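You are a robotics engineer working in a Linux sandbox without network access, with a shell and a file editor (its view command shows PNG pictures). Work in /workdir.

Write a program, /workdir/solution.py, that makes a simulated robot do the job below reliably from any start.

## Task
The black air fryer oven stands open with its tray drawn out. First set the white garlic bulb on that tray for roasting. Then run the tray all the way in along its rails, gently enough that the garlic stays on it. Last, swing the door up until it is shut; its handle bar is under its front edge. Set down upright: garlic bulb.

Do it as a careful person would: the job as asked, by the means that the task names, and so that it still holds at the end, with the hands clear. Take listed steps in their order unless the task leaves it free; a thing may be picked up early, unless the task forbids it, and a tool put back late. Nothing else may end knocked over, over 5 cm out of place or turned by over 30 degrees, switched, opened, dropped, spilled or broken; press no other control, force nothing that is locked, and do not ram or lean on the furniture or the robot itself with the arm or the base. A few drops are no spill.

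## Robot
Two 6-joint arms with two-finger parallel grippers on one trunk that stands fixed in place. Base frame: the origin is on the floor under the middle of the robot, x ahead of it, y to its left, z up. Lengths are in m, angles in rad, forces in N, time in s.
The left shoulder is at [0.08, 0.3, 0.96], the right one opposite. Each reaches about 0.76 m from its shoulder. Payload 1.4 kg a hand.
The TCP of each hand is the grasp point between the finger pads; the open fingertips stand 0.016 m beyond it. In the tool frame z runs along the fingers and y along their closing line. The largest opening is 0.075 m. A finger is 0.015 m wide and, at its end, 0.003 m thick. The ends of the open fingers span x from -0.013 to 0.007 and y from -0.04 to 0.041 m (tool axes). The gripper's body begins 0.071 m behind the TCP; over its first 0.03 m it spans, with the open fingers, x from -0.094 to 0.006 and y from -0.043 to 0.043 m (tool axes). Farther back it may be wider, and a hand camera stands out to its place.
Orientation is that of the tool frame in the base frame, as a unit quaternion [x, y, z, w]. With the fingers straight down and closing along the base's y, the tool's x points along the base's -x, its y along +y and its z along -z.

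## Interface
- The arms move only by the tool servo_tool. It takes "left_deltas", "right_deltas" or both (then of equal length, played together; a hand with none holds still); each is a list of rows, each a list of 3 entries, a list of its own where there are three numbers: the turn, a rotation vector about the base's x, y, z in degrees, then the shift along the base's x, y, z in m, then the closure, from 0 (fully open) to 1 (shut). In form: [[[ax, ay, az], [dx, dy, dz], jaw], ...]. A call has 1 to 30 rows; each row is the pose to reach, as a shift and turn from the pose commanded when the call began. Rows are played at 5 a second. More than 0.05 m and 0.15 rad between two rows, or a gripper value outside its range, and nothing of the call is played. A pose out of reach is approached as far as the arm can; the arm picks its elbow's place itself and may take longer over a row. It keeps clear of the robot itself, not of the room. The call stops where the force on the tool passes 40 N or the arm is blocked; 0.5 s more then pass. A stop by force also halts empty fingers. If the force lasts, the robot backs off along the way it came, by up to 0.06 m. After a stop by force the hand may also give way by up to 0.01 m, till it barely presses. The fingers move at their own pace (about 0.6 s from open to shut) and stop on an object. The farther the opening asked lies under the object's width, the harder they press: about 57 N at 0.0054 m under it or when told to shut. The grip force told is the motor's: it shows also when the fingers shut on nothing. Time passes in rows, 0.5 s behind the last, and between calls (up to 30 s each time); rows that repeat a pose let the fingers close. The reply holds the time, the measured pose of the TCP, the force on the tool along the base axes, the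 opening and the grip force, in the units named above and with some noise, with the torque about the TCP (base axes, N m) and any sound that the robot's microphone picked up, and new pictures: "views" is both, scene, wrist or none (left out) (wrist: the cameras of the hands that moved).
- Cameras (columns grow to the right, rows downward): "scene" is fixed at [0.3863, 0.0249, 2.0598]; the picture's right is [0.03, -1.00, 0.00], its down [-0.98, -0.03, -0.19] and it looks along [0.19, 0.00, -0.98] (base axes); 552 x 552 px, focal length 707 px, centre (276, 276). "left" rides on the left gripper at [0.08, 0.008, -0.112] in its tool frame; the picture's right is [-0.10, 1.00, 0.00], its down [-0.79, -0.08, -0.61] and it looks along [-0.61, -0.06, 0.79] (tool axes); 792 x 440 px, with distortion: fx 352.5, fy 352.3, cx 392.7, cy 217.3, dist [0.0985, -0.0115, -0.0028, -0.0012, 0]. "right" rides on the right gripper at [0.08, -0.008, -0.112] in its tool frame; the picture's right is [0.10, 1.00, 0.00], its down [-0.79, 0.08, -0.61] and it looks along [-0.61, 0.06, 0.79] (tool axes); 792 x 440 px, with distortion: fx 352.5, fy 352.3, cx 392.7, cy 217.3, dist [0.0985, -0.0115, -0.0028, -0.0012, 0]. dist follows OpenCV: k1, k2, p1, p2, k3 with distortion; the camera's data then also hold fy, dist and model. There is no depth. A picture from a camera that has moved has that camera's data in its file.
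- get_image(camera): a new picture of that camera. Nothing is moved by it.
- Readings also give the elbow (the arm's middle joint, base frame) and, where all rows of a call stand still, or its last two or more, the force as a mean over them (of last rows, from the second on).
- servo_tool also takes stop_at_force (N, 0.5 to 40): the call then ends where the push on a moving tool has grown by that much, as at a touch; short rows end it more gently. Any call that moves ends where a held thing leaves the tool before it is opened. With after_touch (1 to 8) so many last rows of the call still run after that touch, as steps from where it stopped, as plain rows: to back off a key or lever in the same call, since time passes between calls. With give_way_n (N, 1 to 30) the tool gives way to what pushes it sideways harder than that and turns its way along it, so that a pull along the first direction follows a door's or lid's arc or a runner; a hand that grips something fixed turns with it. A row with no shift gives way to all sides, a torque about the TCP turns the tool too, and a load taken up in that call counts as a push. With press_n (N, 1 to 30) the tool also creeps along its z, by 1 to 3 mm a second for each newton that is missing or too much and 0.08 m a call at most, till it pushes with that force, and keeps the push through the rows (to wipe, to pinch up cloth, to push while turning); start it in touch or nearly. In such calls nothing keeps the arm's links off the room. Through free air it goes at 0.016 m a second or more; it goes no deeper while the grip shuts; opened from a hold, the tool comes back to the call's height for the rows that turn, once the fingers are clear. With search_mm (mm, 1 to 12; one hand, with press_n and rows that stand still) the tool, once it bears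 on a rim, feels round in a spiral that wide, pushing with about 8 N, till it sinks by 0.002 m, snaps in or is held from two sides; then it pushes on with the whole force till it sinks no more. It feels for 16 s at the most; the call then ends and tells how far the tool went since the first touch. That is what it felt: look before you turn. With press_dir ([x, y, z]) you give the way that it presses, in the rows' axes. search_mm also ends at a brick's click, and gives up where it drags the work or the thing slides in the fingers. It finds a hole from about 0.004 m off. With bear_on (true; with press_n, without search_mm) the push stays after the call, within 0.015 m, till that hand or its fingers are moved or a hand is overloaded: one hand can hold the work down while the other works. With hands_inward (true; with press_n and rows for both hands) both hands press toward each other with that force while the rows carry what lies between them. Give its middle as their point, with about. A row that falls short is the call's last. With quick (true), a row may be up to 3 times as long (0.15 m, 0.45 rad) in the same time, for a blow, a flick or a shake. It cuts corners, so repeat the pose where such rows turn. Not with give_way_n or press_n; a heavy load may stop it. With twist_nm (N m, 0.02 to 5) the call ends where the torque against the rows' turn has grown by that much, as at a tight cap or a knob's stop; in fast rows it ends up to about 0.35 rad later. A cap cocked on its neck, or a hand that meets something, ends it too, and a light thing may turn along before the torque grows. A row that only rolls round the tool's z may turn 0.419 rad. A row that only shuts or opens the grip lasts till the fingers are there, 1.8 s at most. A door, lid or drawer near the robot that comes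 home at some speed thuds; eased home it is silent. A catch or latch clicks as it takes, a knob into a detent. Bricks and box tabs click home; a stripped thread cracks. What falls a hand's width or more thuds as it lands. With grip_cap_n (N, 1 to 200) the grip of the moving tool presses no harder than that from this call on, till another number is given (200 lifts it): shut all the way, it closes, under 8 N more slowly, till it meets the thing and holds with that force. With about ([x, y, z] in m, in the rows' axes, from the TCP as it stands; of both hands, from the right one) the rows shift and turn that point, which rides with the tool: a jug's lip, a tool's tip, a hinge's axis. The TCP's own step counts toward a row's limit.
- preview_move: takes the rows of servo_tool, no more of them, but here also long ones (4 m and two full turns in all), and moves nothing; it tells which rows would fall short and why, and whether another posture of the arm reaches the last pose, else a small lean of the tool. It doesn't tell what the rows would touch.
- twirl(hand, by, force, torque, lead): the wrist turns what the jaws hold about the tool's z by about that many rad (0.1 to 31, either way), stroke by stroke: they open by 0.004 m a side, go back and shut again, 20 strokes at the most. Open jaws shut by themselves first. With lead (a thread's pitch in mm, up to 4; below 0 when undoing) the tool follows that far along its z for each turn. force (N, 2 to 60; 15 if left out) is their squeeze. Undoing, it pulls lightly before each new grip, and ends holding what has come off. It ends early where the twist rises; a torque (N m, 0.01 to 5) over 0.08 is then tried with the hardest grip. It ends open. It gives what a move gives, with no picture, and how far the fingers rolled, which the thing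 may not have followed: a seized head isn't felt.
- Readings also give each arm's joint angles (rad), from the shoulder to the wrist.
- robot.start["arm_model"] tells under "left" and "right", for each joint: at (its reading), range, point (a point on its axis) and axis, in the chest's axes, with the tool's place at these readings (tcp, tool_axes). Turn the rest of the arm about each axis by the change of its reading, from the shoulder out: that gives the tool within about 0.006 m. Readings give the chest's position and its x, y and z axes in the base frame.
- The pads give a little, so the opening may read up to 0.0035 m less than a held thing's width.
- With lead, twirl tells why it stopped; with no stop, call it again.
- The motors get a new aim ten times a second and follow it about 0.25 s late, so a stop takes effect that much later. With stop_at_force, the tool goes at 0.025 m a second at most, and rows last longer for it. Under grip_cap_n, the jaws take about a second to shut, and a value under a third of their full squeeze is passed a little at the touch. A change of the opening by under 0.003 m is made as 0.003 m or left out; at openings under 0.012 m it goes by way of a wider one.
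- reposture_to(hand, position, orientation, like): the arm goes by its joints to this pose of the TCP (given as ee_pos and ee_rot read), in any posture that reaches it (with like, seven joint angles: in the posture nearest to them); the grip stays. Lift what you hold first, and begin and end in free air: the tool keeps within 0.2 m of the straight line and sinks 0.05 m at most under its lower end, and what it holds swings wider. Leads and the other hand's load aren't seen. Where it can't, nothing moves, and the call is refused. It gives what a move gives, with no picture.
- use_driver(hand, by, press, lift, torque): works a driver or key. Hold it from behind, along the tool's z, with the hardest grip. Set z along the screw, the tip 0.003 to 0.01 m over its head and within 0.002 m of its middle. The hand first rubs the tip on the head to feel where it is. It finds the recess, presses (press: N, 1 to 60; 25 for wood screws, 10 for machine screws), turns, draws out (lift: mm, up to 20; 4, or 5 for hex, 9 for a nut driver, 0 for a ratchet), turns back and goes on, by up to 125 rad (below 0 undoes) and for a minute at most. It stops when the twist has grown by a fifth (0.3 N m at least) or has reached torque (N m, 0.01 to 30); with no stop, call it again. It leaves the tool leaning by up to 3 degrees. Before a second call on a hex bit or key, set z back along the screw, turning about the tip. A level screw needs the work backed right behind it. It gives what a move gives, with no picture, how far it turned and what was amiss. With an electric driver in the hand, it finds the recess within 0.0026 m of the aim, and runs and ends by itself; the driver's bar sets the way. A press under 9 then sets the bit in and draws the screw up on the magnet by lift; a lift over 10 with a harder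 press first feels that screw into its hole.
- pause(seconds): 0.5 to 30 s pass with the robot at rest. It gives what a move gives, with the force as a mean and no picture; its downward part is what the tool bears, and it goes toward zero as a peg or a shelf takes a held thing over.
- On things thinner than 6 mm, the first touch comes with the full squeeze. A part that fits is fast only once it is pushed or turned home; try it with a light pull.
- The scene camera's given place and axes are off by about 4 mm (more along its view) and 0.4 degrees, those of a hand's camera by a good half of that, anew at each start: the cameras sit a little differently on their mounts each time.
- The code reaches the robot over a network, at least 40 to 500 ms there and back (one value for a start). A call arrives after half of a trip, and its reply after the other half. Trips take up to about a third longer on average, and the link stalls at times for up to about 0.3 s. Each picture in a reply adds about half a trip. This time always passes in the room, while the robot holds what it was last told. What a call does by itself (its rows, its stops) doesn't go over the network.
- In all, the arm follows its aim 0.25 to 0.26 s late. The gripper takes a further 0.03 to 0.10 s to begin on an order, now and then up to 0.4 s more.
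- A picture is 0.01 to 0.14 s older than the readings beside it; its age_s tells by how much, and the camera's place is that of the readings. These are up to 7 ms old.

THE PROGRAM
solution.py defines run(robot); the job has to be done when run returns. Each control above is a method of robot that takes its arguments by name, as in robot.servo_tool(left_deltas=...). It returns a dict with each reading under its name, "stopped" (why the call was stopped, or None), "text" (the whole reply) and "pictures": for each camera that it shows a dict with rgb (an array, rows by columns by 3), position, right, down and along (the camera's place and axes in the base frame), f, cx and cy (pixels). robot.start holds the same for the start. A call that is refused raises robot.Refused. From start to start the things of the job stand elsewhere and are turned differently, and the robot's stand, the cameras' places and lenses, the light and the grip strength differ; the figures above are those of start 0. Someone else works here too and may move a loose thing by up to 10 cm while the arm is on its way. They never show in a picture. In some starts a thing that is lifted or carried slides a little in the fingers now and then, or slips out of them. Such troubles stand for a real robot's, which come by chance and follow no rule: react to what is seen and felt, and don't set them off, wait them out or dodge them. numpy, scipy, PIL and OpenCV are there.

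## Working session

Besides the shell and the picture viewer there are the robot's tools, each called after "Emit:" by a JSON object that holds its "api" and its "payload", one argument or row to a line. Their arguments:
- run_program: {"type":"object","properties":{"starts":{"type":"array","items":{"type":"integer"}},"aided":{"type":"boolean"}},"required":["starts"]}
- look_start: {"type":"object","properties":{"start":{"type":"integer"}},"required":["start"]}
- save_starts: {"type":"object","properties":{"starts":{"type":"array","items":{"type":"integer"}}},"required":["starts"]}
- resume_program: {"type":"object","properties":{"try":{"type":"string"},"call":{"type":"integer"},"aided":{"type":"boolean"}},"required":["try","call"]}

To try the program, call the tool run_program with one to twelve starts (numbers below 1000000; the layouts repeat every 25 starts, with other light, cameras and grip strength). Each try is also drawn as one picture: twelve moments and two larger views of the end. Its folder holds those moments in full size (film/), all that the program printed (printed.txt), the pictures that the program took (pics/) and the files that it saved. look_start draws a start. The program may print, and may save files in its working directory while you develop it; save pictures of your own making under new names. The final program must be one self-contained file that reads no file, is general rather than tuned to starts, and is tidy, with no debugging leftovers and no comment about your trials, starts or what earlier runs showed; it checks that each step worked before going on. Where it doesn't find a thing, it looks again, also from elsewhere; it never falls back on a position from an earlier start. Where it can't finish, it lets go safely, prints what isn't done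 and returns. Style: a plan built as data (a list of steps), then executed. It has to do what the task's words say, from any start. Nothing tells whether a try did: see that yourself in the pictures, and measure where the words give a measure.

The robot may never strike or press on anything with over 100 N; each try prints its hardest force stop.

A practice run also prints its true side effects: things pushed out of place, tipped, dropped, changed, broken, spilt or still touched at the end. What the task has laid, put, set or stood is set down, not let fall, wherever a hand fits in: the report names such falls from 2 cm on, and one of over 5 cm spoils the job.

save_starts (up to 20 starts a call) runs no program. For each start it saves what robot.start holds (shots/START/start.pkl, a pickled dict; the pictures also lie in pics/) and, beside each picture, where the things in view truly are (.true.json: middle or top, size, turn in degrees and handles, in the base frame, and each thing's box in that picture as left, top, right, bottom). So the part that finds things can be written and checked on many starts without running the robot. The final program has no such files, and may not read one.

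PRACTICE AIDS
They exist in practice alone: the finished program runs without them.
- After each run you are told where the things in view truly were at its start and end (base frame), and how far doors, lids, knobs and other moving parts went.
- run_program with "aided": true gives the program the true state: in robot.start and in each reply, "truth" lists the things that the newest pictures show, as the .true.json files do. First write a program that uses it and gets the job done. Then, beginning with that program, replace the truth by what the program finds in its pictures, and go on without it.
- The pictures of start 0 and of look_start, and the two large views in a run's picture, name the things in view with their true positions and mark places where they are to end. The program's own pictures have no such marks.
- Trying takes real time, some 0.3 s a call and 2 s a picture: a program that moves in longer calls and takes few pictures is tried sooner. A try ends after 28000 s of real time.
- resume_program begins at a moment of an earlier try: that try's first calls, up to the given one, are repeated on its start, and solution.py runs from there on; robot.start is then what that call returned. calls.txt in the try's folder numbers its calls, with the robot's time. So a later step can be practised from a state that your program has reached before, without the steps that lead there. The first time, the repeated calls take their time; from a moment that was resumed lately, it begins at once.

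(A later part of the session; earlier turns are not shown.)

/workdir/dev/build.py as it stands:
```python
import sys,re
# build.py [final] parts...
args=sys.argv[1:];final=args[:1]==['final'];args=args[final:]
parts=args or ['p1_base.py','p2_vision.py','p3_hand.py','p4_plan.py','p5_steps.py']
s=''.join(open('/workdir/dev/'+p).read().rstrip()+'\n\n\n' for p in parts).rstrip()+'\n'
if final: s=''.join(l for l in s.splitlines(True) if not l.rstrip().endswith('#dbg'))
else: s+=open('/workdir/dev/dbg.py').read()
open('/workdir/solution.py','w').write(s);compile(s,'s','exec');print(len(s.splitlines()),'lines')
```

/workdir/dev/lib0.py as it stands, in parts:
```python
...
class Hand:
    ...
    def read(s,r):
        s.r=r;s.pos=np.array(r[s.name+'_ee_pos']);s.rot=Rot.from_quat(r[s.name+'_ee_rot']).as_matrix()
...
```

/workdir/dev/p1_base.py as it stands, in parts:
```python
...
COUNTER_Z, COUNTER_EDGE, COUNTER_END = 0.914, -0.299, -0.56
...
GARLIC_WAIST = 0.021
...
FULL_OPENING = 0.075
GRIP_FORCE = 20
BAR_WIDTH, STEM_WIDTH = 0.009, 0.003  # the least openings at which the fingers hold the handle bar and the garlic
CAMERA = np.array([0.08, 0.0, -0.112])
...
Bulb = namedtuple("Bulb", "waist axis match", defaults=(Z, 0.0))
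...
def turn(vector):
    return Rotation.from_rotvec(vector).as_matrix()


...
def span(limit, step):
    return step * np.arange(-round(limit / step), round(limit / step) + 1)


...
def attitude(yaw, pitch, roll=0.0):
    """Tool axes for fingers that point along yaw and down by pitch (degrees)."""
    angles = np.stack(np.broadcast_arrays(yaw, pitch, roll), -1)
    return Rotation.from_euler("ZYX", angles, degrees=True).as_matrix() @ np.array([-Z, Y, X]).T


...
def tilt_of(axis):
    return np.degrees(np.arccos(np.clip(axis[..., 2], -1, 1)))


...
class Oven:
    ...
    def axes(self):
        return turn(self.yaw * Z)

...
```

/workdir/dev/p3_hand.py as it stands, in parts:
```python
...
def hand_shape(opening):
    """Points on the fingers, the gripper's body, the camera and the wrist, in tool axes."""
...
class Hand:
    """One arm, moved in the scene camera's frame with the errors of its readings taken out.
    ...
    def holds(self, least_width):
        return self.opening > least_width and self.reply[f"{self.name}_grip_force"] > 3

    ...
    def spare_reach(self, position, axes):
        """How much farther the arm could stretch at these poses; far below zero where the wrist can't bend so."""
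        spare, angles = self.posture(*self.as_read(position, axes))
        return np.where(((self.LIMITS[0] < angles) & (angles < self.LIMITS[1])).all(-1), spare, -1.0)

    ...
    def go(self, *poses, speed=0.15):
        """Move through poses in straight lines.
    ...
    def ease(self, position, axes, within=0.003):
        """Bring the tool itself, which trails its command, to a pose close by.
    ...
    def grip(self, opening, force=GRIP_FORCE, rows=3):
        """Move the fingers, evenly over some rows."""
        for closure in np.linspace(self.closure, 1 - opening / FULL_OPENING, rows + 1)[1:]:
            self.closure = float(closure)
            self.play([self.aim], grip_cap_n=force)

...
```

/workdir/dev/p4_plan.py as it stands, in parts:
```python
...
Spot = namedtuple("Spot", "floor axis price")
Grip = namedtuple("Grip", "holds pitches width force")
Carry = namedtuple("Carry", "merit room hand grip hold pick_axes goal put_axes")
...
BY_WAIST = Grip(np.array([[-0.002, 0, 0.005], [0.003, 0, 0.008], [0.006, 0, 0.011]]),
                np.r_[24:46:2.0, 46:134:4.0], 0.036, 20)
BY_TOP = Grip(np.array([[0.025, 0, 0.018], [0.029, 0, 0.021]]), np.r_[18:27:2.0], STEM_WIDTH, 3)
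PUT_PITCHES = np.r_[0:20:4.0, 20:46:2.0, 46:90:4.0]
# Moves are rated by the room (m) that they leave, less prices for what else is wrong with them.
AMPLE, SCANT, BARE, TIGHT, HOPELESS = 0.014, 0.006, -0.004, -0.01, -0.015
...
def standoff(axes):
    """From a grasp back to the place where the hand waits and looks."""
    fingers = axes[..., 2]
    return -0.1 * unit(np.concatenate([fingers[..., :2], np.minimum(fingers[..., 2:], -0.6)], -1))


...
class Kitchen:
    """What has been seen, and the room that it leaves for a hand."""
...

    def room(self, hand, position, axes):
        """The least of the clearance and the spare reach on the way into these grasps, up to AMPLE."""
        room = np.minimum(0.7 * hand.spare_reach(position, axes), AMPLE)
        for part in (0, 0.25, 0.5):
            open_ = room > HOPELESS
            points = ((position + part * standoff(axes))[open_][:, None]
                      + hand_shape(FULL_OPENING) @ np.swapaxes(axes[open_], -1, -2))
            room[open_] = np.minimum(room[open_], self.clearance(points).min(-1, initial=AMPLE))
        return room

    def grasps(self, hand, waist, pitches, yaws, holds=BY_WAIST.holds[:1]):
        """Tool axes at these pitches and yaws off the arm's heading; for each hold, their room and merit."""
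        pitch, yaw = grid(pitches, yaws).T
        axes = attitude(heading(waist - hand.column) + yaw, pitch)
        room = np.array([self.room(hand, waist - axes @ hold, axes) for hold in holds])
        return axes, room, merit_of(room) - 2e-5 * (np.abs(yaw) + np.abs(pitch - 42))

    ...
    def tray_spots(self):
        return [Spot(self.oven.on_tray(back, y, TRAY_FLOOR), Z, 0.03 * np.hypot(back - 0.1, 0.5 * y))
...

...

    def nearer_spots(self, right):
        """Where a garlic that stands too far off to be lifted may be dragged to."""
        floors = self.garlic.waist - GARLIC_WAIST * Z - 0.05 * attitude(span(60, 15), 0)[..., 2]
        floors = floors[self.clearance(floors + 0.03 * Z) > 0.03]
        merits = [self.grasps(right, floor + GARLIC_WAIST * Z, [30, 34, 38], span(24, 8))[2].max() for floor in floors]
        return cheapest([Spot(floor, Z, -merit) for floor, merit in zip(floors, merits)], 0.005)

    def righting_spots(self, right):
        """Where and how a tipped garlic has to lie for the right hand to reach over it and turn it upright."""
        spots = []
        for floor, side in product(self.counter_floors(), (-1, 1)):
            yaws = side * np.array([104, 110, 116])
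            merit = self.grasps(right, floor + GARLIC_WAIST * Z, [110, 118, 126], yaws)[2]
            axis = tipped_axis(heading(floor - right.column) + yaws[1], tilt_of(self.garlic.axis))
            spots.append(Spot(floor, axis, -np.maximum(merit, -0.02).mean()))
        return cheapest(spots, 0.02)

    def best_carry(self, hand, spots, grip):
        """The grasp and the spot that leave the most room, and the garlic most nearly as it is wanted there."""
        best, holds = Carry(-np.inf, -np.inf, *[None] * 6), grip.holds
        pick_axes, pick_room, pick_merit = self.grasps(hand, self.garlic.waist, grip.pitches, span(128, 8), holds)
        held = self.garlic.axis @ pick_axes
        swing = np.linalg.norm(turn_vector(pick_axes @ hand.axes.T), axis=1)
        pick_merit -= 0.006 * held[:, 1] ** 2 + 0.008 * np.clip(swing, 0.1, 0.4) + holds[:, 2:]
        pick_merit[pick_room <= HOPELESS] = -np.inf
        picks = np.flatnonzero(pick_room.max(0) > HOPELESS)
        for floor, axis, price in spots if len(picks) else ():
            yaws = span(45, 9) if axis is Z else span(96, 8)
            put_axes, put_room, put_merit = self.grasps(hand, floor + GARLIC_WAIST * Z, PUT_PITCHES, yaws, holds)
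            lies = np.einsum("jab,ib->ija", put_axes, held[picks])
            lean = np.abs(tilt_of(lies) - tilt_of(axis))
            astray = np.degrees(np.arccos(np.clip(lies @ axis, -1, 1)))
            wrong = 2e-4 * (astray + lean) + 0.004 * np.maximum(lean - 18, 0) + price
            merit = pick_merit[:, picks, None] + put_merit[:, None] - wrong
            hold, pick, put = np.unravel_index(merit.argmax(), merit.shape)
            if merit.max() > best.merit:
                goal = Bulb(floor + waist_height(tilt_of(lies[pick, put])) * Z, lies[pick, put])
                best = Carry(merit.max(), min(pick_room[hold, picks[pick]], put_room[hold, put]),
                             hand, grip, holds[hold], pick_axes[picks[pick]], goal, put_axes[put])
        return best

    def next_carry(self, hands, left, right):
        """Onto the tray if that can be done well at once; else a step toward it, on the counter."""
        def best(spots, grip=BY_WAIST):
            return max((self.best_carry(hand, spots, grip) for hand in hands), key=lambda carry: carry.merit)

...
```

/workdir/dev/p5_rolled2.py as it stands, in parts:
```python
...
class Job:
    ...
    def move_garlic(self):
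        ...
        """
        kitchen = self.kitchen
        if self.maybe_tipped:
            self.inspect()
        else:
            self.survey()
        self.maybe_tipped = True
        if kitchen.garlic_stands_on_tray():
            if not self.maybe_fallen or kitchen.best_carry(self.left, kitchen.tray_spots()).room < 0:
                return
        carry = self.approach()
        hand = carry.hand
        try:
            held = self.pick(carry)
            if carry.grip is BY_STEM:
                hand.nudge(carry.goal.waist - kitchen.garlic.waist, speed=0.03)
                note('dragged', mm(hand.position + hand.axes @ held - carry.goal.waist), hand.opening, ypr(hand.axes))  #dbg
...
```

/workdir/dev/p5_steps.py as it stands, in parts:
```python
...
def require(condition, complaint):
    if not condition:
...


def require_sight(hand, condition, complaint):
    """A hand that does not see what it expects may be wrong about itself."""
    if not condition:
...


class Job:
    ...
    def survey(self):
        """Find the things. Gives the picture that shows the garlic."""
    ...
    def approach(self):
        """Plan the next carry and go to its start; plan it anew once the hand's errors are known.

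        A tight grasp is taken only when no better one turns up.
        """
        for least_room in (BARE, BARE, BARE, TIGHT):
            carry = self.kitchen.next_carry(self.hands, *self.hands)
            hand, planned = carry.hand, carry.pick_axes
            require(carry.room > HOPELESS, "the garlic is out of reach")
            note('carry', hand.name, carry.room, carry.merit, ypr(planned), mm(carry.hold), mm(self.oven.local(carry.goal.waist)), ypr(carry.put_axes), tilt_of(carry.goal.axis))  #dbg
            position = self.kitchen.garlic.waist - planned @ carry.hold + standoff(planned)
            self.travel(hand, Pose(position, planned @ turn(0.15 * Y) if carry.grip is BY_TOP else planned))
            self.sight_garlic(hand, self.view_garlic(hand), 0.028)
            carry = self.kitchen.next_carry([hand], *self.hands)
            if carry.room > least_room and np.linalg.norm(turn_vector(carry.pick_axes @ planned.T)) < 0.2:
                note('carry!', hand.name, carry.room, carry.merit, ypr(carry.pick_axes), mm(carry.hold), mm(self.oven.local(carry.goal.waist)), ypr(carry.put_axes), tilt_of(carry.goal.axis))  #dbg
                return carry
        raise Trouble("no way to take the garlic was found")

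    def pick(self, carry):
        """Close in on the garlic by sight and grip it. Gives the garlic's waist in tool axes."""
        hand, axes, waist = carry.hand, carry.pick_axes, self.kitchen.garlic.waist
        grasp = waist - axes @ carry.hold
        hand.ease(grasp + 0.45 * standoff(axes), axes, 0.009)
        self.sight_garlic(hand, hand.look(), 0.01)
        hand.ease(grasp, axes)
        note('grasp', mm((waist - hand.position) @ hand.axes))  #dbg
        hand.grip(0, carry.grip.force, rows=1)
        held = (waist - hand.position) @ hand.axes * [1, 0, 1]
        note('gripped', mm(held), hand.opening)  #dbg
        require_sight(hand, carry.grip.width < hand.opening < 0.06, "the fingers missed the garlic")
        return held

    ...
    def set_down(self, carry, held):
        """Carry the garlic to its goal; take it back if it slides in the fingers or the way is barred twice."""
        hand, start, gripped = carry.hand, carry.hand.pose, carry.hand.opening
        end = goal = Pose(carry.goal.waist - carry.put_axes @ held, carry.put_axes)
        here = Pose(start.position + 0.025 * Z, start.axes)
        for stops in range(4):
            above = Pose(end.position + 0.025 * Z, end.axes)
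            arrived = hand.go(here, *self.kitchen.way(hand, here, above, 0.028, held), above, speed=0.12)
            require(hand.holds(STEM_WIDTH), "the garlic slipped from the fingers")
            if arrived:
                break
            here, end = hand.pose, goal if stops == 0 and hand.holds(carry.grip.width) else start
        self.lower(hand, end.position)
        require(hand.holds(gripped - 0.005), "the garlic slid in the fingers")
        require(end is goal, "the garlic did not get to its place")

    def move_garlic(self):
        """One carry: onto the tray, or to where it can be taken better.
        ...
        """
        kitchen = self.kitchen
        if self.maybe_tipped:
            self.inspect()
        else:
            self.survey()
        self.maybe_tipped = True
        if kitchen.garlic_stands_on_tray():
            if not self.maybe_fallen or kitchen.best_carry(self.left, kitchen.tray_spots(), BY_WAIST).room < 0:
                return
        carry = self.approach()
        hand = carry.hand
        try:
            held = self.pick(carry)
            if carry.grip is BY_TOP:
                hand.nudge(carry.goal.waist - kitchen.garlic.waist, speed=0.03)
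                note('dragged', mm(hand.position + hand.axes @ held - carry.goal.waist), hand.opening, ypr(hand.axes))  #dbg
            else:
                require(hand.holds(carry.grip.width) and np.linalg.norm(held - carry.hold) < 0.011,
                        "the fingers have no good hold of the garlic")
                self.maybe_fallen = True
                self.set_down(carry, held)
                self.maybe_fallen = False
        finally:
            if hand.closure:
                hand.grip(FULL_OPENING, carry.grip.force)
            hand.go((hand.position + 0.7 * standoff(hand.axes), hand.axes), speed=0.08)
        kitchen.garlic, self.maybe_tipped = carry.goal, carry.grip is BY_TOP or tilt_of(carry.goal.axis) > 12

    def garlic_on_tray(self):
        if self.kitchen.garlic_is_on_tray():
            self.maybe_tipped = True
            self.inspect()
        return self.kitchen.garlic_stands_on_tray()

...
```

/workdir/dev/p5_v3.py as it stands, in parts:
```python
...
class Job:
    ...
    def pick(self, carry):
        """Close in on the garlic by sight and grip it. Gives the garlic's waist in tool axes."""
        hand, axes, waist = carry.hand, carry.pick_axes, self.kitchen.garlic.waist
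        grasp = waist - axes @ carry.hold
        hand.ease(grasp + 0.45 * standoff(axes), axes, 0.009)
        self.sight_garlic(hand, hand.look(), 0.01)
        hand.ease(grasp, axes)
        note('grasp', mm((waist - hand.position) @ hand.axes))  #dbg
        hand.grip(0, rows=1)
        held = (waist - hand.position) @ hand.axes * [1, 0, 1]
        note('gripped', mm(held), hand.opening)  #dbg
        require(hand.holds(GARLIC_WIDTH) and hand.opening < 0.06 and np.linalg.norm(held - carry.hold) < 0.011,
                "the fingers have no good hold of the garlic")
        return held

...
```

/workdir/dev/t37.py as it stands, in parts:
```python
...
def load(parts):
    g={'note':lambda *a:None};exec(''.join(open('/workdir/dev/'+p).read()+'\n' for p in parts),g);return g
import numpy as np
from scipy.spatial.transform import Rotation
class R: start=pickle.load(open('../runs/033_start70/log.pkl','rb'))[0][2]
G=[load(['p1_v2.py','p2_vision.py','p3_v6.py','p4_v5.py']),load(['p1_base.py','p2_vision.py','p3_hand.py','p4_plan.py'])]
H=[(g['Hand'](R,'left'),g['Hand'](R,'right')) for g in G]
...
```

```bash
cd /workdir/dev; cat p2_vision.py
```

```text
# ---------------------------------------------------------------- pictures

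def sample(image, pixels):
    return ndimage.map_coordinates(image, [pixels[..., 1], pixels[..., 0]], order=1)


def gradient(image, blur):
    return [ndimage.gaussian_filter(image, blur, order=order) * blur for order in ((0, 1), (1, 0))]


def whiteness(rgb):
    """High on the garlic; low on the yellow stone and on everything dark."""
    return rgb[..., 2] - 0.55 * rgb[..., 1]


def yellowness(rgb):
    return np.log((rgb[..., 1] + 8) / (rgb[..., 2] + 8))


def redness(rgb):
    return np.log((rgb[..., 0] + 8) / (rgb[..., 1] + 8))


class View:
    """A picture with its camera."""

    def __init__(self, picture):
        self.rgb = np.asarray(picture["rgb"], np.float32)
        self.grey = np.log(self.rgb.mean(2) + 20)
        self.eye = np.array(picture["position"], float)
        axes = np.array([picture[key] for key in ("right", "down", "along")]).T
        self.axes = Rotation.from_matrix(axes).as_matrix()
        self.focal = np.array([picture["f"], picture.get("fy", picture["f"])])
        self.centre = np.array([picture["cx"], picture["cy"]])
        self.lens = np.array(picture.get("dist", np.zeros(5)), float)
        self.free = np.ones(self.grey.shape, np.float32)

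    def project(self, points):
        local = (np.asarray(points) - self.eye) @ self.axes
        depth = np.maximum(local[..., 2], 1e-3)
        x, y = local[..., 0] / depth, local[..., 1] / depth
        r = np.minimum(x * x + y * y, 3.0)
        k1, k2, p1, p2, k3 = self.lens
        gain = 1 + r * (k1 + r * (k2 + r * k3))
        bent = [x * gain + 2 * p1 * x * y + p2 * (r + 2 * x * x),
                y * gain + 2 * p2 * x * y + p1 * (r + 2 * y * y)]
        return np.stack(bent, -1) * self.focal + self.centre

    def rays(self, pixels):
        flat = (np.reshape(pixels, (-1, 1, 2)) - self.centre) / self.focal
        flat = cv2.undistortPoints(flat, np.eye(3), self.lens).reshape(-1, 2)
        return unit(np.c_[flat, np.ones(len(flat))]) @ self.axes.T

    def hide(self, points, margin=9):
        """Leave the convex outline of these points out of all fits."""
        pixels = np.clip(self.project(points), -5000, 5000).astype(np.int32)
        outline = cv2.convexHull(pixels)
        cv2.fillConvexPoly(self.free, outline, 0.0)
        cv2.polylines(self.free, [outline], True, 0.0, 2 * margin)

    def agrees_with(self, other):
        change = ndimage.gaussian_filter(self.grey - other.grey, 2)
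        note('agree', np.abs(change - np.median(change)).mean())  #dbg
        return np.abs(change - np.median(change)).mean() < 0.035

    def move(self, rotation, about, shift):
        self.axes = rotation @ self.axes
        self.eye = about + rotation @ (self.eye - about) + shift


class Plan:
    """The scene picture redrawn from straight above, true to scale at one height."""
    STEP = 0.002

    def __init__(self, view, height):
        self.xs = np.arange(0.3, 1.05, self.STEP)
        self.ys = np.arange(-0.7, 0.65, self.STEP)
        self.points = grid(self.xs, self.ys, [height]).reshape(len(self.xs), -1, 3)
        pixels = view.project(self.points).astype(np.float32)
        self.rgb = cv2.remap(view.rgb, pixels, None, cv2.INTER_LINEAR, borderMode=cv2.BORDER_REPLICATE)
        self.seen = sample(view.free, pixels) > 0.5


def edge_pieces(view, edges):
    """Straight edges (end, end, weight) cut into the pieces that the picture shows, six points each."""
    points, tangents, weights = [], [], []
    for a, b, weight in edges:
        pieces = max(1, round(np.linalg.norm(b - a) / 0.03))
        for piece in a + (np.arange(6 * pieces) + 0.5).reshape(-1, 6, 1) / (6 * pieces) * (b - a):
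            pixels = view.project(piece)
            if sample(view.free, pixels).min() > 0.5:
                points.append(piece)
                tangents.append(unit(view.project(piece + 1e-3 * unit(b - a)) - pixels))
                weights.append(weight / pieces)
    return np.array(points), np.array(tangents), np.array(weights)


def align_edges(view, edges, reach, step):
    """The shift, within reach, that lays the edges on the picture, and how well they then match."""
    points, tangents, weights = edge_pieces(view, edges)
    shift, limits = np.zeros(3), np.asarray(reach, float)
    if len(points) < 4:
        return shift, 0.0
    pixels_per_metre = view.focal[0] / np.linalg.norm(points - view.eye, axis=-1).mean()
    for _ in range(3):
        du, dv = (slope * view.free for slope in gradient(view.grey, max(1.0, 0.7 * step * pixels_per_metre)))
        shifts = shift + grid(*[span(limit, step) for limit in limits])
        pixels = view.project(points + shifts[:, None, None])
        across = sample(du, pixels) * tangents[..., 1] - sample(dv, pixels) * tangents[..., 0]
        match = np.abs((across / (np.abs(across) + 0.06)).mean(2)) @ weights / weights.sum()
        best = np.argmax(match - 0.03 * (shifts ** 2).sum(1) / np.max(reach) ** 2)
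        shift, limits, step = shifts[best], 1.6 * step * (limits > 0), 0.4 * step
    return shift, match[best]


def finger_edges(opening):
    """The edges of both fingers that their own camera sees, in tool axes."""
    edges = []
    for side in (-1, 1):
        for line in FINGER_LINES:
            points = (np.array(line) + opening / 2 * Y) * [1, side, 1]
            edges += [(a, b, 1.0) for a, b in zip(points, points[1:])]
    return edges


def tube_edges(a, b, radius, eye, weight):
    side = radius * unit(np.cross(b - a, a - eye))
    return [(a + side, b + side, weight), (a - side, b - side, weight)]


def handle_edges(oven, eye):
    ends = (-BAR_HALF_LENGTH, BAR_HALF_LENGTH)
    edges = tube_edges(*(oven.on_door(BAR_ALONG, 0.85 * y, BAR_OUT) for y in ends), BAR_RADIUS, eye, 2.0)
    for y in ends:
        post = (oven.on_door(BAR_ALONG, y, out) for out in (DOOR_OUTER + 0.006, BAR_OUT - 0.008))
        edges += tube_edges(*post, BAR_RADIUS, eye, 1.0)
    return edges


def door_end_edges(oven):
    corners = [oven.on_door(DOOR_LENGTH, side * DOOR_HALF_WIDTH, out)
               for side, out in ((-1, DOOR_INNER), (1, DOOR_INNER), (1, DOOR_OUTER), (-1, DOOR_OUTER))]
    return [(corners[i - 1], corners[i], weight) for i, weight in enumerate((0.5, 1.5, 0.5, 1.5))]


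def tray_front_edges(oven, _eye):
    corners = [oven.on_tray(0.005, side * TRAY_HALF_WIDTH, z)
               for side, z in ((-1, TRAY_RIM), (1, TRAY_RIM), (1, TRAY_BOTTOM), (-1, TRAY_BOTTOM))]
    return [(corners[i - 1], corners[i], weight) for i, weight in enumerate((0.5, 1.0, 0.5, 1.0))]


def front_edges(oven, eye):
    return handle_edges(oven, eye) + door_end_edges(oven) + tray_front_edges(oven, eye)


def door_plan_edges(oven):
    """The edges of the open door and of its window that show from above."""
    def at(along, y):
        return oven.on_door(along, y, DOOR_INNER)
    edges = []
    for top, half in ((DOOR_LENGTH, DOOR_HALF_WIDTH), (WINDOW_TOP, WINDOW_HALF_WIDTH)):
        edges.append((at(top, -half), at(top, half), 2.0))
        edges += [(at(0.15, y), at(top, y), 1.0) for y in (-half, half)]
    return edges


def best_oven(view, guesses, edges_of, reach):
    """Of these guesses, each shifted within reach, the one whose edges show best; None if none shows well."""
    best, best_match = None, 0.47
    for oven in guesses:
        edges = edges_of(oven)
        if edge_pieces(view, edges)[2].sum() > 0.4 * sum(weight for *_, weight in edges):
            shift, match = align_edges(view, edges, (reach, reach, 0), reach / 8)
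            if match > best_match:
                best, best_match = replace(oven, origin=oven.origin + shift), match
    return best


def find_oven_from_above(view):
    """The open oven in the scene picture, or None."""
    plan = Plan(view, COUNTER_Z + 0.055)
    red = ndimage.uniform_filter(plan.rgb[..., 0], 3)
    dark = np.clip(0.65 - red / np.percentile(red[plan.seen], 75), -0.3, 0.3)
    dark = (dark * plan.seen)[::2, ::2].astype(np.float32)
    offsets = grid(span(0.3, 2 * plan.STEP), span(0.3, 2 * plan.STEP), [0.0])
    side = round(np.sqrt(len(offsets)))
    candidates = []
    for yaw in np.radians(span(24, 3)):
        x, y, _ = (offsets @ turn(yaw * Z)).T
        x, y = x + DOOR_LENGTH * np.sin(DOOR_OPEN), np.abs(y) - DOOR_HALF_WIDTH
        depth = np.minimum(x, -y)
        kernel = (np.sign(depth) * (np.abs(depth) < 0.028) * (x < 0.2)).reshape(side, side)
        match = cv2.filter2D(dark, -1, kernel.astype(np.float32), borderType=cv2.BORDER_CONSTANT)
        x, y, _ = plan.points[::2, ::2][np.unravel_index(match.argmax(), match.shape)]
        candidates.append((match.max(), yaw, np.array([x, y, COUNTER_Z])))
    _, rough_yaw, origin = max(candidates, key=lambda c: c[0])
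    front = Oven(origin, rough_yaw).world(-0.22 * X)
    guesses = [Oven(front + 0.22 * turn(yaw * Z) @ X, yaw) for yaw in rough_yaw + np.radians(span(4, 0.5))]
    return best_oven(view, guesses, door_plan_edges, 0.016)


def find_oven_from_front(view):
    """The open oven in a picture from a hand's camera, or None."""
    guesses = map(Oven, grid(np.arange(0.6, 1.0, 0.06), span(0.42, 0.06), [COUNTER_Z]))
    return best_oven(view, guesses, lambda oven: door_plan_edges(oven) + front_edges(oven, view.eye), 0.034)


def room_tilt(view, oven, doubt):
    """The turn that lays the picture's straight lines along the room's axes or, near the door, along the door's."""
    grey = (255 * (view.rgb.mean(2) / 255) ** 0.7).astype(np.uint8)
    lines = cv2.createLineSegmentDetector().detect(grey)[0]
    a, b = np.reshape([] if lines is None else lines, (-1, 2, 2)).astype(float).transpose(1, 0, 2)
    length = np.linalg.norm(b - a, axis=1)
    keep = (length > 22) & (sample(view.free, (3 * a + b) / 4) * sample(view.free, (a + 3 * b) / 4) > 0.5)
    if keep.sum() < 6:
        return np.zeros(3)
    a, b, weight = view.rays(a[keep]), view.rays(b[keep]), np.minimum(length[keep] - 20, 120) / 40
    normals = unit(np.cross(a, b))
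    door = oven.on_door(*grid(np.linspace(0, DOOR_LENGTH, 20), span(DOOR_HALF_WIDTH, 0.015), [0, 0.02, 0.04]).T)
    off_door = (unit(a + b) @ unit(door - view.eye).T).max(1) < np.cos(2 * doubt)
    directions = np.c_[oven.axes, oven.axes @ turn(-oven.door * Y)]
    barred = np.outer(off_door, [0, 0, 0, 1, 1, 1])

    def misfit(vectors):
        return (np.abs(normals @ np.swapaxes(turn(vectors), -1, -2) @ directions) + barred).min(-1)

    tilts = grid(*[span(3 * doubt, doubt / 4)] * 3)
    votes = np.exp(-(misfit(tilts) / 0.015) ** 2) @ weight
    best = tilts[np.argmax(votes - 0.5 * (tilts ** 2).sum(1) / doubt ** 2)]
    for width in (0.02, 0.01):
        def residuals(v):
            return np.r_[np.sqrt(weight) * np.tanh(misfit(v) / width), 0.5 * v / doubt]
        best = least_squares(residuals, best).x
    return best


def garlic_outline(view, waist, axis):
    """Points along the garlic's outline in the picture, with their outward normals."""
    u = unit(np.cross(axis, [0.3, 0.9, 0.1]))
    angles = np.linspace(0, 2 * np.pi, 24, endpoint=False)
    circle = np.outer(np.cos(angles), u) + np.outer(np.sin(angles), np.cross(axis, u))
    radii, heights = GARLIC_RINGS.T[:, :, None, None]
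    rings = view.project(waist + radii * circle + (heights - GARLIC_WAIST) * axis).astype(np.float32)
    body, stem = (cv2.convexHull(part.reshape(-1, 2)).reshape(-1, 2) for part in (rings[:4], rings[3:]))
    spacing = cv2.arcLength(body, True) / 70
    points, normals = [], []
    for hull, other in ((body, stem), (stem, body)):
        sides = np.roll(hull, -1, 0) - hull
        ends = np.cumsum(np.linalg.norm(sides, axis=1))
        walked = np.arange(spacing / 2, ends[-1], spacing)
        index = np.searchsorted(ends[:-1], walked)
        along = unit(sides[index])
        on_hull = hull[index] + sides[index] - along * (ends[index] - walked)[:, None]
        outward = along[:, ::-1] * [1, -1]
        outer = [cv2.pointPolygonTest(other, tuple(p), False) < 0 for p in (on_hull + outward).tolist()]
        points.append(on_hull[outer])
        normals.append(outward[outer])
    return np.concatenate(points), np.concatenate(normals)


def outline_matcher(view, blur):
    """Rates outlines by how much paler than stone, or lighter than shade, they are inside,
    and by how well the picture's edges run along them."""
    free = 1 - ndimage.binary_dilation(ndimage.uniform_filter(redness(view.rgb), 3) > 0.8, iterations=4).view(np.uint8)
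    slopes = gradient(yellowness(view.rgb), blur) + gradient(-np.log(view.rgb[..., 2] + 10), blur)

    def match(points, normals):
        (u, v), (yellow_u, yellow_v, dark_u, dark_v) = normals.T, (sample(slope, points) for slope in slopes)
        darker, lengthwise = dark_u * u + dark_v * v, np.abs(dark_u * v - dark_v * u)
        step = np.maximum(yellow_u * u + yellow_v * v, 0.2 * darker - 0.01 * blur)
        edge = (np.abs(darker) - lengthwise) / (np.abs(darker) + lengthwise + 0.02)
        return ((0.7 * step / (np.abs(step) + 0.035) + 0.35 * edge) * sample(free, points)).mean(-1)
    return match


def place_outlines(view, near, reach, axes):
    """For each way that the garlic might lie, about where near a place it best fits the picture."""
    matcher = outline_matcher(view, 2.5)
    distance = np.linalg.norm(near - view.eye)
    middle = view.project(near)
    slides = grid(*[span(reach / distance * view.focal[0], 3.0)] * 2)
    scales = np.exp(span(min(reach / distance, 0.2), 0.05))
    bulbs = []
    for axis in axes:
        points, normals = garlic_outline(view, near, axis)
        match = np.array([matcher(middle + scale * (points[::2] - middle) + slides[:, None], normals[::2])
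                          for scale in scales])
        scale, slide = np.unravel_index(match.argmax(), match.shape)
        waist = view.eye + view.rays(middle + slides[slide])[0] * distance / scales[scale]
        bulbs.append(Bulb(waist, axis, match.max()))
    return bulbs


def polish(view, bulbs):
    """These poses of the garlic, each shifted till its outline fits best."""
    matcher = outline_matcher(view, 1.5)
    polished = []
    for bulb in bulbs:
        result = minimize(lambda shift: -matcher(*garlic_outline(view, bulb.waist + 0.002 * shift, bulb.axis)),
                          np.zeros(3), method="Nelder-Mead",
                          options={"initial_simplex": np.eye(4, 3), "xatol": 0.1, "fatol": 2e-3, "maxfev": 80})
        polished.append(Bulb(bulb.waist + 0.002 * result.x, bulb.axis, -result.fun))
    return polished


def fit_garlic(view, expected, reach):
    """The garlic in a picture, within reach of where it is expected."""
    return polish(view, place_outlines(view, expected.waist, reach, [expected.axis]))[0]


def best_fit(bulbs):
    return max(bulbs, key=lambda bulb: bulb.match, default=None)


def fit_lie(views, near, reach):
    """How the garlic lies, from three pictures; its place is by the first of them, its match by the worst."""
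    axes = np.vstack([Z, tipped_axis(*grid(np.arange(0, 360, 10), GARLIC_TILTS).T)])
    rough = [place_outlines(view, near, reach, axes) for view in views]
    ranked = np.argsort([-sum(bulb.match for bulb in bulbs) for bulbs in zip(*rough)])
    fits = [polish(view, [bulbs[i] for i in {0, *ranked[:12]}]) for view, bulbs in zip(views, rough)]

    def merit(bulbs):
        return np.cbrt(np.prod([max(bulb.match, 0) for bulb in bulbs])) + 0.015 * (bulbs[0].axis[2] == 1)

    note('lies', [(int(tilt_of(b[0].axis).round()), int(heading(b[0].axis).round()), round(float(merit(b)), 3)) for b in sorted(zip(*fits), key=merit)[:-4:-1]])  #dbg
    best = max(zip(*fits), key=merit)
    return best[0]._replace(match=min(bulb.match for bulb in best))


def find_garlic(view, oven):
    """The garlic, seen from above on the oven or on the counter to its right, or None."""
    plan = Plan(view, COUNTER_Z + GARLIC_WAIST)
    offsets = grid(span(0.04, plan.STEP), span(0.04, plan.STEP))
    radius, angle = np.hypot(*offsets.T), np.arctan2(*offsets.T)
    side = round(np.sqrt(len(offsets)))

    def mean(image, where):
        return cv2.filter2D(image, -1, (where / where.sum()).reshape(side, side).astype(np.float32))

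    white, yellow = whiteness(plan.rgb), yellowness(plan.rgb)
    contrasts = []
    for direction in np.radians(np.arange(0, 360, 45)):
        sector = np.cos(angle - direction) > np.cos(np.pi / 8)
        contrasts.append(mean(white, sector & (radius > 0.006) & (radius < 0.022))
                         - mean(white, sector & (radius > 0.03) & (radius < 0.04)))
    pale = np.clip((np.percentile(yellow[plan.seen], 75) - mean(yellow, radius < 0.02)) / 0.15, 0, 1)
    x, y, _ = np.moveaxis(oven.local(plan.points), -1, 0)
    allowed = plan.seen & (y < DOOR_HALF_WIDTH) & (x > -0.32) & ((x < 0.1) | (y < -0.25))
    match = np.sort(contrasts, 0)[1:5].mean(0) / np.percentile(plan.rgb[plan.seen][:, 1], 75) * pale * allowed
    peaks = (match == ndimage.maximum_filter(match, 21)) & (match > 0.06)
    places = plan.points[peaks][np.argsort(-match[peaks])[:5]]
    found = best_fit(fit_garlic(view, Bulb(oven.resting(view.eye, place)), 0.01) for place in places)
    return found and found._replace(waist=oven.resting(view.eye, found.waist))


def find_berries(view):
    """Where red fruit lies on the counter."""
    plan = Plan(view, COUNTER_Z + 0.018)
    red = ndimage.binary_opening((redness(plan.rgb) > 0.9) & plan.seen, iterations=3)
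    labels, count = ndimage.label(red)
    return [plan.points[labels == label].mean(0) for label in range(1, count + 1)]
```

```bash
cd /workdir/dev; cat > t38.py <<'E'
import pickle,sys,time
def note(*a): pass
exec(''.join(open('/workdir/dev/'+p).read()+'\n' for p in ['p1_base.py','p2_vision.py','p3_hand.py','p4_plan.py']))
class R: start=pickle.load(open('../runs/033_start70/log.pkl','rb'))[0][2]
l,r=Hand(R,'left'),Hand(R,'right')
print(r.length,r.column,r.shoulder_out)
for op in (0.06,0.066):
  for roll in (0,30,35,40,45,50,55,60):
    out=[]
    for depth in (0.008,0.012):
        best=None
        for p in np.arange(8,40,1.):
          for yaw in span(24,4):
            A=attitude(yaw,p,roll)
            S=hand_shape(op)@A.T
            fz=S[:40,2].min(); cz=S[40:,2].min()
            h=max(-fz+0.000,0.021+depth*np.sin(np.radians(p)))   # tcp height
            if h+cz< -0.002: continue
            xs=np.arange(0.74,0.86,0.001)
            P=np.c_[xs,np.full(len(xs),-0.3),np.full(len(xs),COUNTER_Z+h)]
            sp=r.spare_reach(P,np.repeat(A[None],len(xs),0))
            ok=xs[sp>0.006]
            if len(ok):
                rad=ok.max()+depth*A[0,2]-0.08
                if best is None or rad>best[0]: best=(round(rad,3),p,yaw,round(h*1000,1),round((h+depth*A[2,2])*1000-21,1))
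        out.append(best)
    print(op,roll,out)
E
python3 t38.py
```

```text
0.5162039086877884 [ 0.0599 -0.3     0.9598] 0.020000000000000004
0.06 0 [(np.float64(0.68), np.float64(31.0), np.int64(0), np.float64(25.1), np.float64(0.0)), (np.float64(0.682), np.float64(31.0), np.int64(4), np.float64(27.2), np.float64(0.0))]
0.06 30 [(np.float64(0.689), np.float64(30.0), np.int64(-12), np.float64(26.5), np.float64(1.5)), (np.float64(0.696), np.float64(29.0), np.int64(-8), np.float64(26.8), np.float64(0.0))]
0.06 35 [(np.float64(0.698), np.float64(28.0), np.int64(-8), np.float64(28.3), np.float64(3.6)), (np.float64(0.701), np.float64(28.0), np.int64(-8), np.float64(28.3), np.float64(1.7))]
0.06 40 [(np.float64(0.706), np.float64(26.0), np.int64(-8), np.float64(30.1), np.float64(5.6)), (np.float64(0.71), np.float64(26.0), np.int64(-12), np.float64(30.1), np.float64(3.8))]
0.06 45 [(np.float64(0.717), np.float64(23.0), np.int64(-12), np.float64(31.6), np.float64(7.5)), (np.float64(0.721), np.float64(23.0), np.int64(-12), np.float64(31.6), np.float64(5.9))]
0.06 50 [(np.float64(0.724), np.float64(21.0), np.int64(-8), np.float64(33.0), np.float64(9.2)), (np.float64(0.728), np.float64(21.0), np.int64(-8), np.float64(33.0), np.float64(7.7))]
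0.06 55 [(np.float64(0.734), np.float64(18.0), np.int64(-12), np.float64(34.2), np.float64(10.7)), (np.float64(0.738), np.float64(18.0), np.int64(-12), np.float64(34.2), np.float64(9.5))]
0.06 60 [(np.float64(0.745), np.float64(14.0), np.int64(-12), np.float64(37.4), np.float64(14.5)), (np.float64(0.748), np.float64(14.0), np.int64(-12), np.float64(37.4), np.float64(13.5))]
0.066 0 [(np.float64(0.68), np.float64(31.0), np.int64(0), np.float64(25.1), np.float64(0.0)), (np.float64(0.682), np.float64(31.0), np.int64(4), np.float64(27.2), np.float64(0.0))]
0.066 30 [(np.float64(0.692), np.float64(29.0), np.int64(-12), np.float64(27.7), np.float64(2.8)), (np.float64(0.695), np.float64(29.0), np.int64(-4), np.float64(27.7), np.float64(0.9))]
0.066 35 [(np.float64(0.701), np.float64(27.0), np.int64(-8), np.float64(29.8), np.float64(5.2)), (np.float64(0.705), np.float64(27.0), np.int64(-8), np.float64(29.8), np.float64(3.4))]
0.066 40 [(np.float64(0.709), np.float64(25.0), np.int64(-12), np.float64(31.8), np.float64(7.4)), (np.float64(0.713), np.float64(25.0), np.int64(-12), np.float64(31.8), np.float64(5.7))]
0.066 45 [(np.float64(0.716), np.float64(23.0), np.int64(-8), np.float64(33.6), np.float64(9.5)), (np.float64(0.72), np.float64(23.0), np.int64(-16), np.float64(33.6), np.float64(7.9))]
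0.066 50 [(np.float64(0.726), np.float64(20.0), np.int64(-8), np.float64(35.1), np.float64(11.4)), (np.float64(0.73), np.float64(20.0), np.int64(-8), np.float64(35.1), np.float64(10.0))]
0.066 55 [(np.float64(0.736), np.float64(17.0), np.int64(-12), np.float64(36.4), np.float64(13.1)), (np.float64(0.74), np.float64(17.0), np.int64(-12), np.float64(36.4), np.float64(11.9))]
0.066 60 [(np.float64(0.748), np.float64(12.0), np.int64(-12), np.float64(42.0), np.float64(19.4)), (np.float64(0.751), np.float64(12.0), np.int64(-12), np.float64(42.0), np.float64(18.5))]
```

```bash
cd /workdir/dev; cp p1_base.py p1_v3.py; cp p3_hand.py p3_v7.py; cp p4_plan.py p4_v6.py; cp p5_steps.py p5_v9.py
python3 - <<'E'
import re
def sub(s,a,b):
    assert s.count(a)==1,(s.count(a),a)
    return s.replace(a,b)
s=open('p4_plan.py').read()
a=s.index('Grip = namedtuple'); b=s.index('PUT_PITCHES =')
s=s[:a]+'''Grip = namedtuple("Grip", "roll opening holds pitches")
Carry = namedtuple("Carry", "merit room hand opening hold pick_axes goal put_axes")

# The ways to take the garlic: the hand's roll and opening, where the garlic's waist may lie in it, and its pitches.
# The camera under the hand has to clear the counter. Shallow holds let it do so with a flatter hand,
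# which reaches farther; a slanted hand, with the camera swung aside, reaches farthest.
LEVEL = Grip(0, FULL_OPENING, np.array([[-0.002, 0, 0.005], [0.003, 0, 0.008], [0.006, 0, 0.011]]),
             np.r_[24:46:2.0, 46:134:4.0])
DEEP = LEVEL._replace(holds=LEVEL.holds[:1])
SLANTED = [Grip(45 * side, 0.062, np.array([[0.006, -0.003 * side, 0.009]]), np.r_[20:30:2.0]) for side in (-1, 1)]
'''+s[b:]
s=sub(s,'def room(self, hand, position, axes):','def room(self, hand, position, axes, opening):')
s=sub(s,'+ hand_shape(FULL_OPENING) @ np.swapaxes(axes[open_]','+ hand_shape(opening) @ np.swapaxes(axes[open_]')
s=sub(s,'yaws, holds=BY_WAIST.holds[:1]):','yaws, grip=DEEP):')
s=sub(s,'''hand.column) + yaw, pitch)
        room = np.array([self.room(hand, waist - axes @ hold, axes) for hold in holds])''','''hand.column) + yaw, pitch, grip.roll)
        room = np.array([self.room(hand, waist - axes @ hold, axes, grip.opening) for hold in grip.holds])''')
a=s.index('    def nearer_spots'); b=s.index('    def righting_spots'); s=s[:a]+s[b:]
s=sub(s,'def best_carry(self, hand, spots, grip):','def best_carry(self, hand, spots, grip=LEVEL):')
s=sub(s,'span(128, 8), holds)','span(128, 8), grip)')
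s=sub(s,'PUT_PITCHES, yaws, holds)','PUT_PITCHES, yaws, grip)')
s=sub(s,'0.006 * held[:, 1] ** 2','0.006 * held[:, 1] ** 2')
s=sub(s,'hand, grip, holds[hold]','hand, grip.opening, holds[hold]')
s=sub(s,'def best(spots, grip=BY_WAIST):','def best(spots, grip=LEVEL):')
s=sub(s,'''< -0.002:
                carries.append(best(self.nearer_spots(right), BY_TOP))''','''< 0.002:
                carries += [best(relays, grip) for grip in SLANTED]''')
open('p4_plan.py','w').write(s)

s=open('p5_steps.py').read()
s=sub(s,'planned @ turn(0.15 * Y) if carry.grip is BY_TOP else planned','planned')
s=sub(s,'''        hand.ease(grasp + 0.45 * standoff(axes), axes, 0.009)
''','''        hand.ease(grasp + 0.45 * standoff(axes), axes, 0.009)
        if carry.opening < FULL_OPENING:
            hand.grip(carry.opening, rows=1)
''')
s=sub(s,'hand.grip(0, carry.grip.force, rows=1)','hand.grip(0, rows=1)')
s=sub(s,'''        require_sight(hand, carry.grip.width < hand.opening < 0.06, "the fingers missed the garlic")
''','''        require_sight(hand, GARLIC_WIDTH < hand.opening < 0.06, "the fingers missed the garlic")
        require(hand.holds(GARLIC_WIDTH) and np.linalg.norm(held - carry.hold) < 0.011,
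                "the fingers have no good hold of the garlic")
''')
s=sub(s,'hand.holds(carry.grip.width) else start','hand.holds(GARLIC_WIDTH) else start')
s=sub(s,'kitchen.tray_spots(), BY_WAIST)','kitchen.tray_spots())')
a=s.index('            if carry.grip is BY_TOP:'); b=s.index('    def garlic_on_tray')
s=s[:a]+'''            self.maybe_fallen = True
            self.set_down(carry, held)
            self.maybe_fallen = False
        finally:
            if hand.closure:
                hand.grip(carry.opening)
            note('released', mm((carry.goal.waist - hand.position) @ hand.axes), ypr(hand.axes))  #dbg
            hand.go((hand.position + 0.7 * standoff(hand.axes), hand.axes), speed=0.08)
            if hand.closure:
                hand.grip(FULL_OPENING, rows=1)
        kitchen.garlic, self.maybe_tipped = carry.goal, carry.opening < FULL_OPENING or tilt_of(carry.goal.axis) > 12

'''+s[b:]
s=sub(s,"note('gripped', mm(held), hand.opening)","note('gripped', mm((waist - hand.position) @ hand.axes), hand.opening, ypr(hand.axes))")
s=sub(s,"note('grasp', mm((waist - hand.position) @ hand.axes))","note('grasp', mm((waist - hand.position) @ hand.axes), ypr(hand.axes), mm(hand.lag))")
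open('p5_steps.py','w').write(s)
s=open('p1_base.py').read()
s=sub(s,'''BAR_WIDTH, STEM_WIDTH = 0.009, 0.003  # the least openings at which the fingers hold the handle bar and the garlic''','''BAR_WIDTH, GARLIC_WIDTH, STEM_WIDTH = 0.009, 0.036, 0.003  # the least openings at which the fingers hold these''')
open('p1_base.py','w').write(s)
E
cat > t39.py <<'E'
import pickle,sys,time
def note(*a): pass
exec(''.join(open('/workdir/dev/'+p).read()+'\n' for p in ['p1_base.py','p2_vision.py','p3_hand.py','p4_plan.py']))
def ypr(R): return Rotation.from_matrix(R @ np.array([-Z, Y, X])).as_euler("ZYX", degrees=True).round(0)
class R: start=pickle.load(open('../runs/033_start70/log.pkl','rb'))[0][2]
l,r=Hand(R,'left'),Hand(R,'right')
for x in np.arange(0.74,0.85,0.01):
    k=Kitchen(Oven(np.array([0.770,.159,COUNTER_Z])),Bulb(np.array([x,-0.233,0.935])),[np.array([0.703,-0.28,0.932])] if len(sys.argv)>1 else [])
    t=time.time();c=k.next_carry([l,r],l,r)
    print(round(x,2),c.hand and c.hand.name,round(c.room,4),round(c.merit,4),c.hand and (c.hold,ypr(c.pick_axes),c.goal.waist.round(3),ypr(c.put_axes),tilt_of(c.goal.axis).round()),round(time.time()-t,1))
E
python3 t39.py; python3 t39.py b
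```

```text
0.74 right 0.0074 0.0049 (array([-0.002,  0.   ,  0.005]), array([ 6., 34.,  0.]), array([ 0.541, -0.131,  0.935]), array([19., 34.,  0.]), np.float64(0.0)) 0.9
0.75 right 0.0078 -0.0009 (array([0.006, 0.   , 0.011]), array([ 6., 30., -0.]), array([ 0.541, -0.131,  0.935]), array([19., 30.,  0.]), np.float64(0.0)) 0.9
0.76 right 0.0033 -0.0106 (array([0.003, 0.   , 0.008]), array([ 5., 30.,  0.]), array([ 0.541, -0.131,  0.935]), array([19., 30.,  0.]), np.float64(0.0)) 0.9
0.77 right 0.0017 -0.0199 (array([0.006, 0.   , 0.011]), array([ 5., 28.,  0.]), array([ 0.541, -0.131,  0.935]), array([19., 28.,  0.]), np.float64(0.0)) 1.1
0.78 right 0.0042 -0.0246 (array([0.006, 0.003, 0.009]), array([ 13.,  26., -45.]), array([ 0.541, -0.131,  0.937]), array([ 19.,  42., -45.]), np.float64(16.0)) 1.1
0.79 right 0.0041 -0.0259 (array([0.006, 0.003, 0.009]), array([ 13.,  24., -45.]), array([ 0.541, -0.131,  0.938]), array([ 19.,  42., -45.]), np.float64(18.0)) 1.1
0.8 right 0.0 -0.0434 (array([0.006, 0.003, 0.009]), array([ 13.,  22., -45.]), array([ 0.541, -0.131,  0.935]), array([ 19.,  22., -45.]), np.float64(0.0)) 1.1
0.81 right -0.0052 -0.0642 (array([0.006, 0.003, 0.009]), array([ 13.,  22., -45.]), array([ 0.541, -0.131,  0.935]), array([ 19.,  22., -45.]), np.float64(0.0)) 0.4
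0.82 right -0.008 -0.0759 (array([0.006, 0.003, 0.009]), array([ 13.,  20., -45.]), array([ 0.541, -0.131,  0.935]), array([ 19.,  20., -45.]), np.float64(0.0)) 0.5
0.83 right -0.0149 -0.1034 (array([0.006, 0.003, 0.009]), array([ 13.,  20., -45.]), array([ 0.541, -0.131,  0.935]), array([ 19.,  20., -45.]), np.float64(0.0)) 0.5
0.84 None -inf -inf None 0.3
0.74 right 0.0064 0.0005 (array([0.003, 0.   , 0.008]), array([22., 32.,  0.]), array([ 0.541, -0.131,  0.935]), array([19., 32.,  0.]), np.float64(0.0)) 1.0
0.75 right 0.0078 -0.001 (array([0.006, 0.   , 0.011]), array([14., 30., -0.]), array([ 0.541, -0.131,  0.935]), array([19., 30.,  0.]), np.float64(0.0)) 0.9
0.76 right 0.0033 -0.0106 (array([0.003, 0.   , 0.008]), array([ 5., 30.,  0.]), array([ 0.541, -0.131,  0.935]), array([19., 30.,  0.]), np.float64(0.0)) 0.9
0.77 right 0.0017 -0.0199 (array([0.006, 0.   , 0.011]), array([ 5., 28.,  0.]), array([ 0.541, -0.131,  0.935]), array([19., 28.,  0.]), np.float64(0.0)) 1.1
0.78 right 0.0042 -0.0246 (array([0.006, 0.003, 0.009]), array([ 13.,  26., -45.]), array([ 0.541, -0.131,  0.937]), array([ 19.,  42., -45.]), np.float64(16.0)) 1.1
0.79 right 0.0041 -0.0259 (array([0.006, 0.003, 0.009]), array([ 13.,  24., -45.]), array([ 0.541, -0.131,  0.938]), array([ 19.,  42., -45.]), np.float64(18.0)) 1.0
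0.8 right 0.0 -0.0434 (array([0.006, 0.003, 0.009]), array([ 13.,  22., -45.]), array([ 0.541, -0.131,  0.935]), array([ 19.,  22., -45.]), np.float64(0.0)) 1.1
0.81 right -0.0052 -0.0642 (array([0.006, 0.003, 0.009]), array([ 13.,  22., -45.]), array([ 0.541, -0.131,  0.935]), array([ 19.,  22., -45.]), np.float64(0.0)) 0.5
0.82 right -0.008 -0.0759 (array([0.006, 0.003, 0.009]), array([ 13.,  20., -45.]), array([ 0.541, -0.131,  0.935]), array([ 19.,  20., -45.]), np.float64(0.0)) 0.5
0.83 right -0.0149 -0.1034 (array([0.006, 0.003, 0.009]), array([ 13.,  20., -45.]), array([ 0.541, -0.131,  0.935]), array([ 19.,  20., -45.]), np.float64(0.0)) 0.5
0.84 None -inf -inf None 0.3
```

```bash
cd /workdir/dev; python3 - <<'E'
def sub(s,a,b):
    assert s.count(a)==1,(s.count(a),a)
    return s.replace(a,b)
s=open('p4_plan.py').read()
s=sub(s,'"roll opening holds pitches"','"roll opening holds pick_pitches put_pitches"')
s=sub(s,'''             np.r_[24:46:2.0, 46:134:4.0])''','''             np.r_[24:46:2.0, 46:134:4.0], np.r_[0:20:4.0, 20:46:2.0, 46:90:4.0])''')
s=sub(s,'''SLANTED = [Grip(45 * side, 0.062, np.array([[0.006, -0.003 * side, 0.009]]), np.r_[20:30:2.0]) for side in (-1, 1)]''',
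'''SLANTED = [Grip(45 * side, 0.062, np.array([[0.007, -0.003 * side, 0.009]]), np.r_[20:28:2.0], np.r_[22:28:2.0])
           for side in (-1, 1)]''')
s=sub(s,'PUT_PITCHES = np.r_[0:20:4.0, 20:46:2.0, 46:90:4.0]\n','')
s=sub(s,'''            put_axes, put_room, put_merit = self.grasps(hand, floor + GARLIC_WAIST * Z, PUT_PITCHES, yaws, grip)''','''            put_axes, put_room, put_merit = self.grasps(hand, floor + GARLIC_WAIST * Z, grip.put_pitches, yaws, grip)''')
s=sub(s,'grip.pitches, span(128','grip.pick_pitches, span(128')
open('p4_plan.py','w').write(s)
E
python3 t39.py b | tail -7
cat > e13.py <<'E'
import sys as _sys
def forced(self, hands, left, right):
    require(tilt_of(self.garlic.axis) < 30, 'tipped')
    return self.best_carry(right, [Spot(Kitchen.target, Z, 0)], Kitchen.forced_grip)
_next = Kitchen.next_carry


def run(robot):
    job = Job(robot)
    job.survey()
    for i in range(6):
        Kitchen.next_carry = forced
        Kitchen.forced_grip = SLANTED[i // 2 % 2]
        here = job.kitchen.garlic.waist
        spots = [np.array([0.08 + np.sqrt((0.66, 0.715)[i % 2 == 0] ** 2 - (y + 0.3) ** 2), y, COUNTER_Z]) for y in np.arange(-0.34, -0.14, 0.02)]
        Kitchen.target = max(spots, key=lambda p: min(job.kitchen.best_carry(job.right, [Spot(p, Z, 0)], Kitchen.forced_grip).room, 0.002) - 0.01 * np.linalg.norm(p - here))
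        try:
            job.move_garlic()
            print(i, 'ok')
        except Trouble as t:
            print(i, t); note('TROUBLE', t)
            if 'tipped' in str(t): break
    job.survey()
E
python3 build.py
```

```text
0.78 right 0.0049 -0.0205 (array([0.007, 0.003, 0.009]), array([ 13.,  26., -45.]), array([ 0.541, -0.131,  0.935]), array([ 19.,  26., -45.]), np.float64(0.0)) 0.9
0.79 right 0.004 -0.0244 (array([0.007, 0.003, 0.009]), array([ 13.,  24., -45.]), array([ 0.541, -0.131,  0.935]), array([ 19.,  24., -45.]), np.float64(0.0)) 1.0
0.8 right 0.0007 -0.0382 (array([0.007, 0.003, 0.009]), array([ 13.,  22., -45.]), array([ 0.541, -0.131,  0.935]), array([ 19.,  22., -45.]), np.float64(0.0)) 1.0
0.81 right -0.0049 -0.0611 (array([0.007, 0.003, 0.009]), array([  5.,  20., -45.]), array([ 0.541, -0.131,  0.935]), array([ 19.,  22., -45.]), np.float64(2.0)) 0.4
0.82 right -0.0082 -0.0747 (array([0.007, 0.003, 0.009]), array([ 13.,  20., -45.]), array([ 0.541, -0.131,  0.935]), array([ 19.,  22., -45.]), np.float64(2.0)) 0.4
0.83 None -inf -inf None 0.3
0.84 None -inf -inf None 0.3
1428 lines
```

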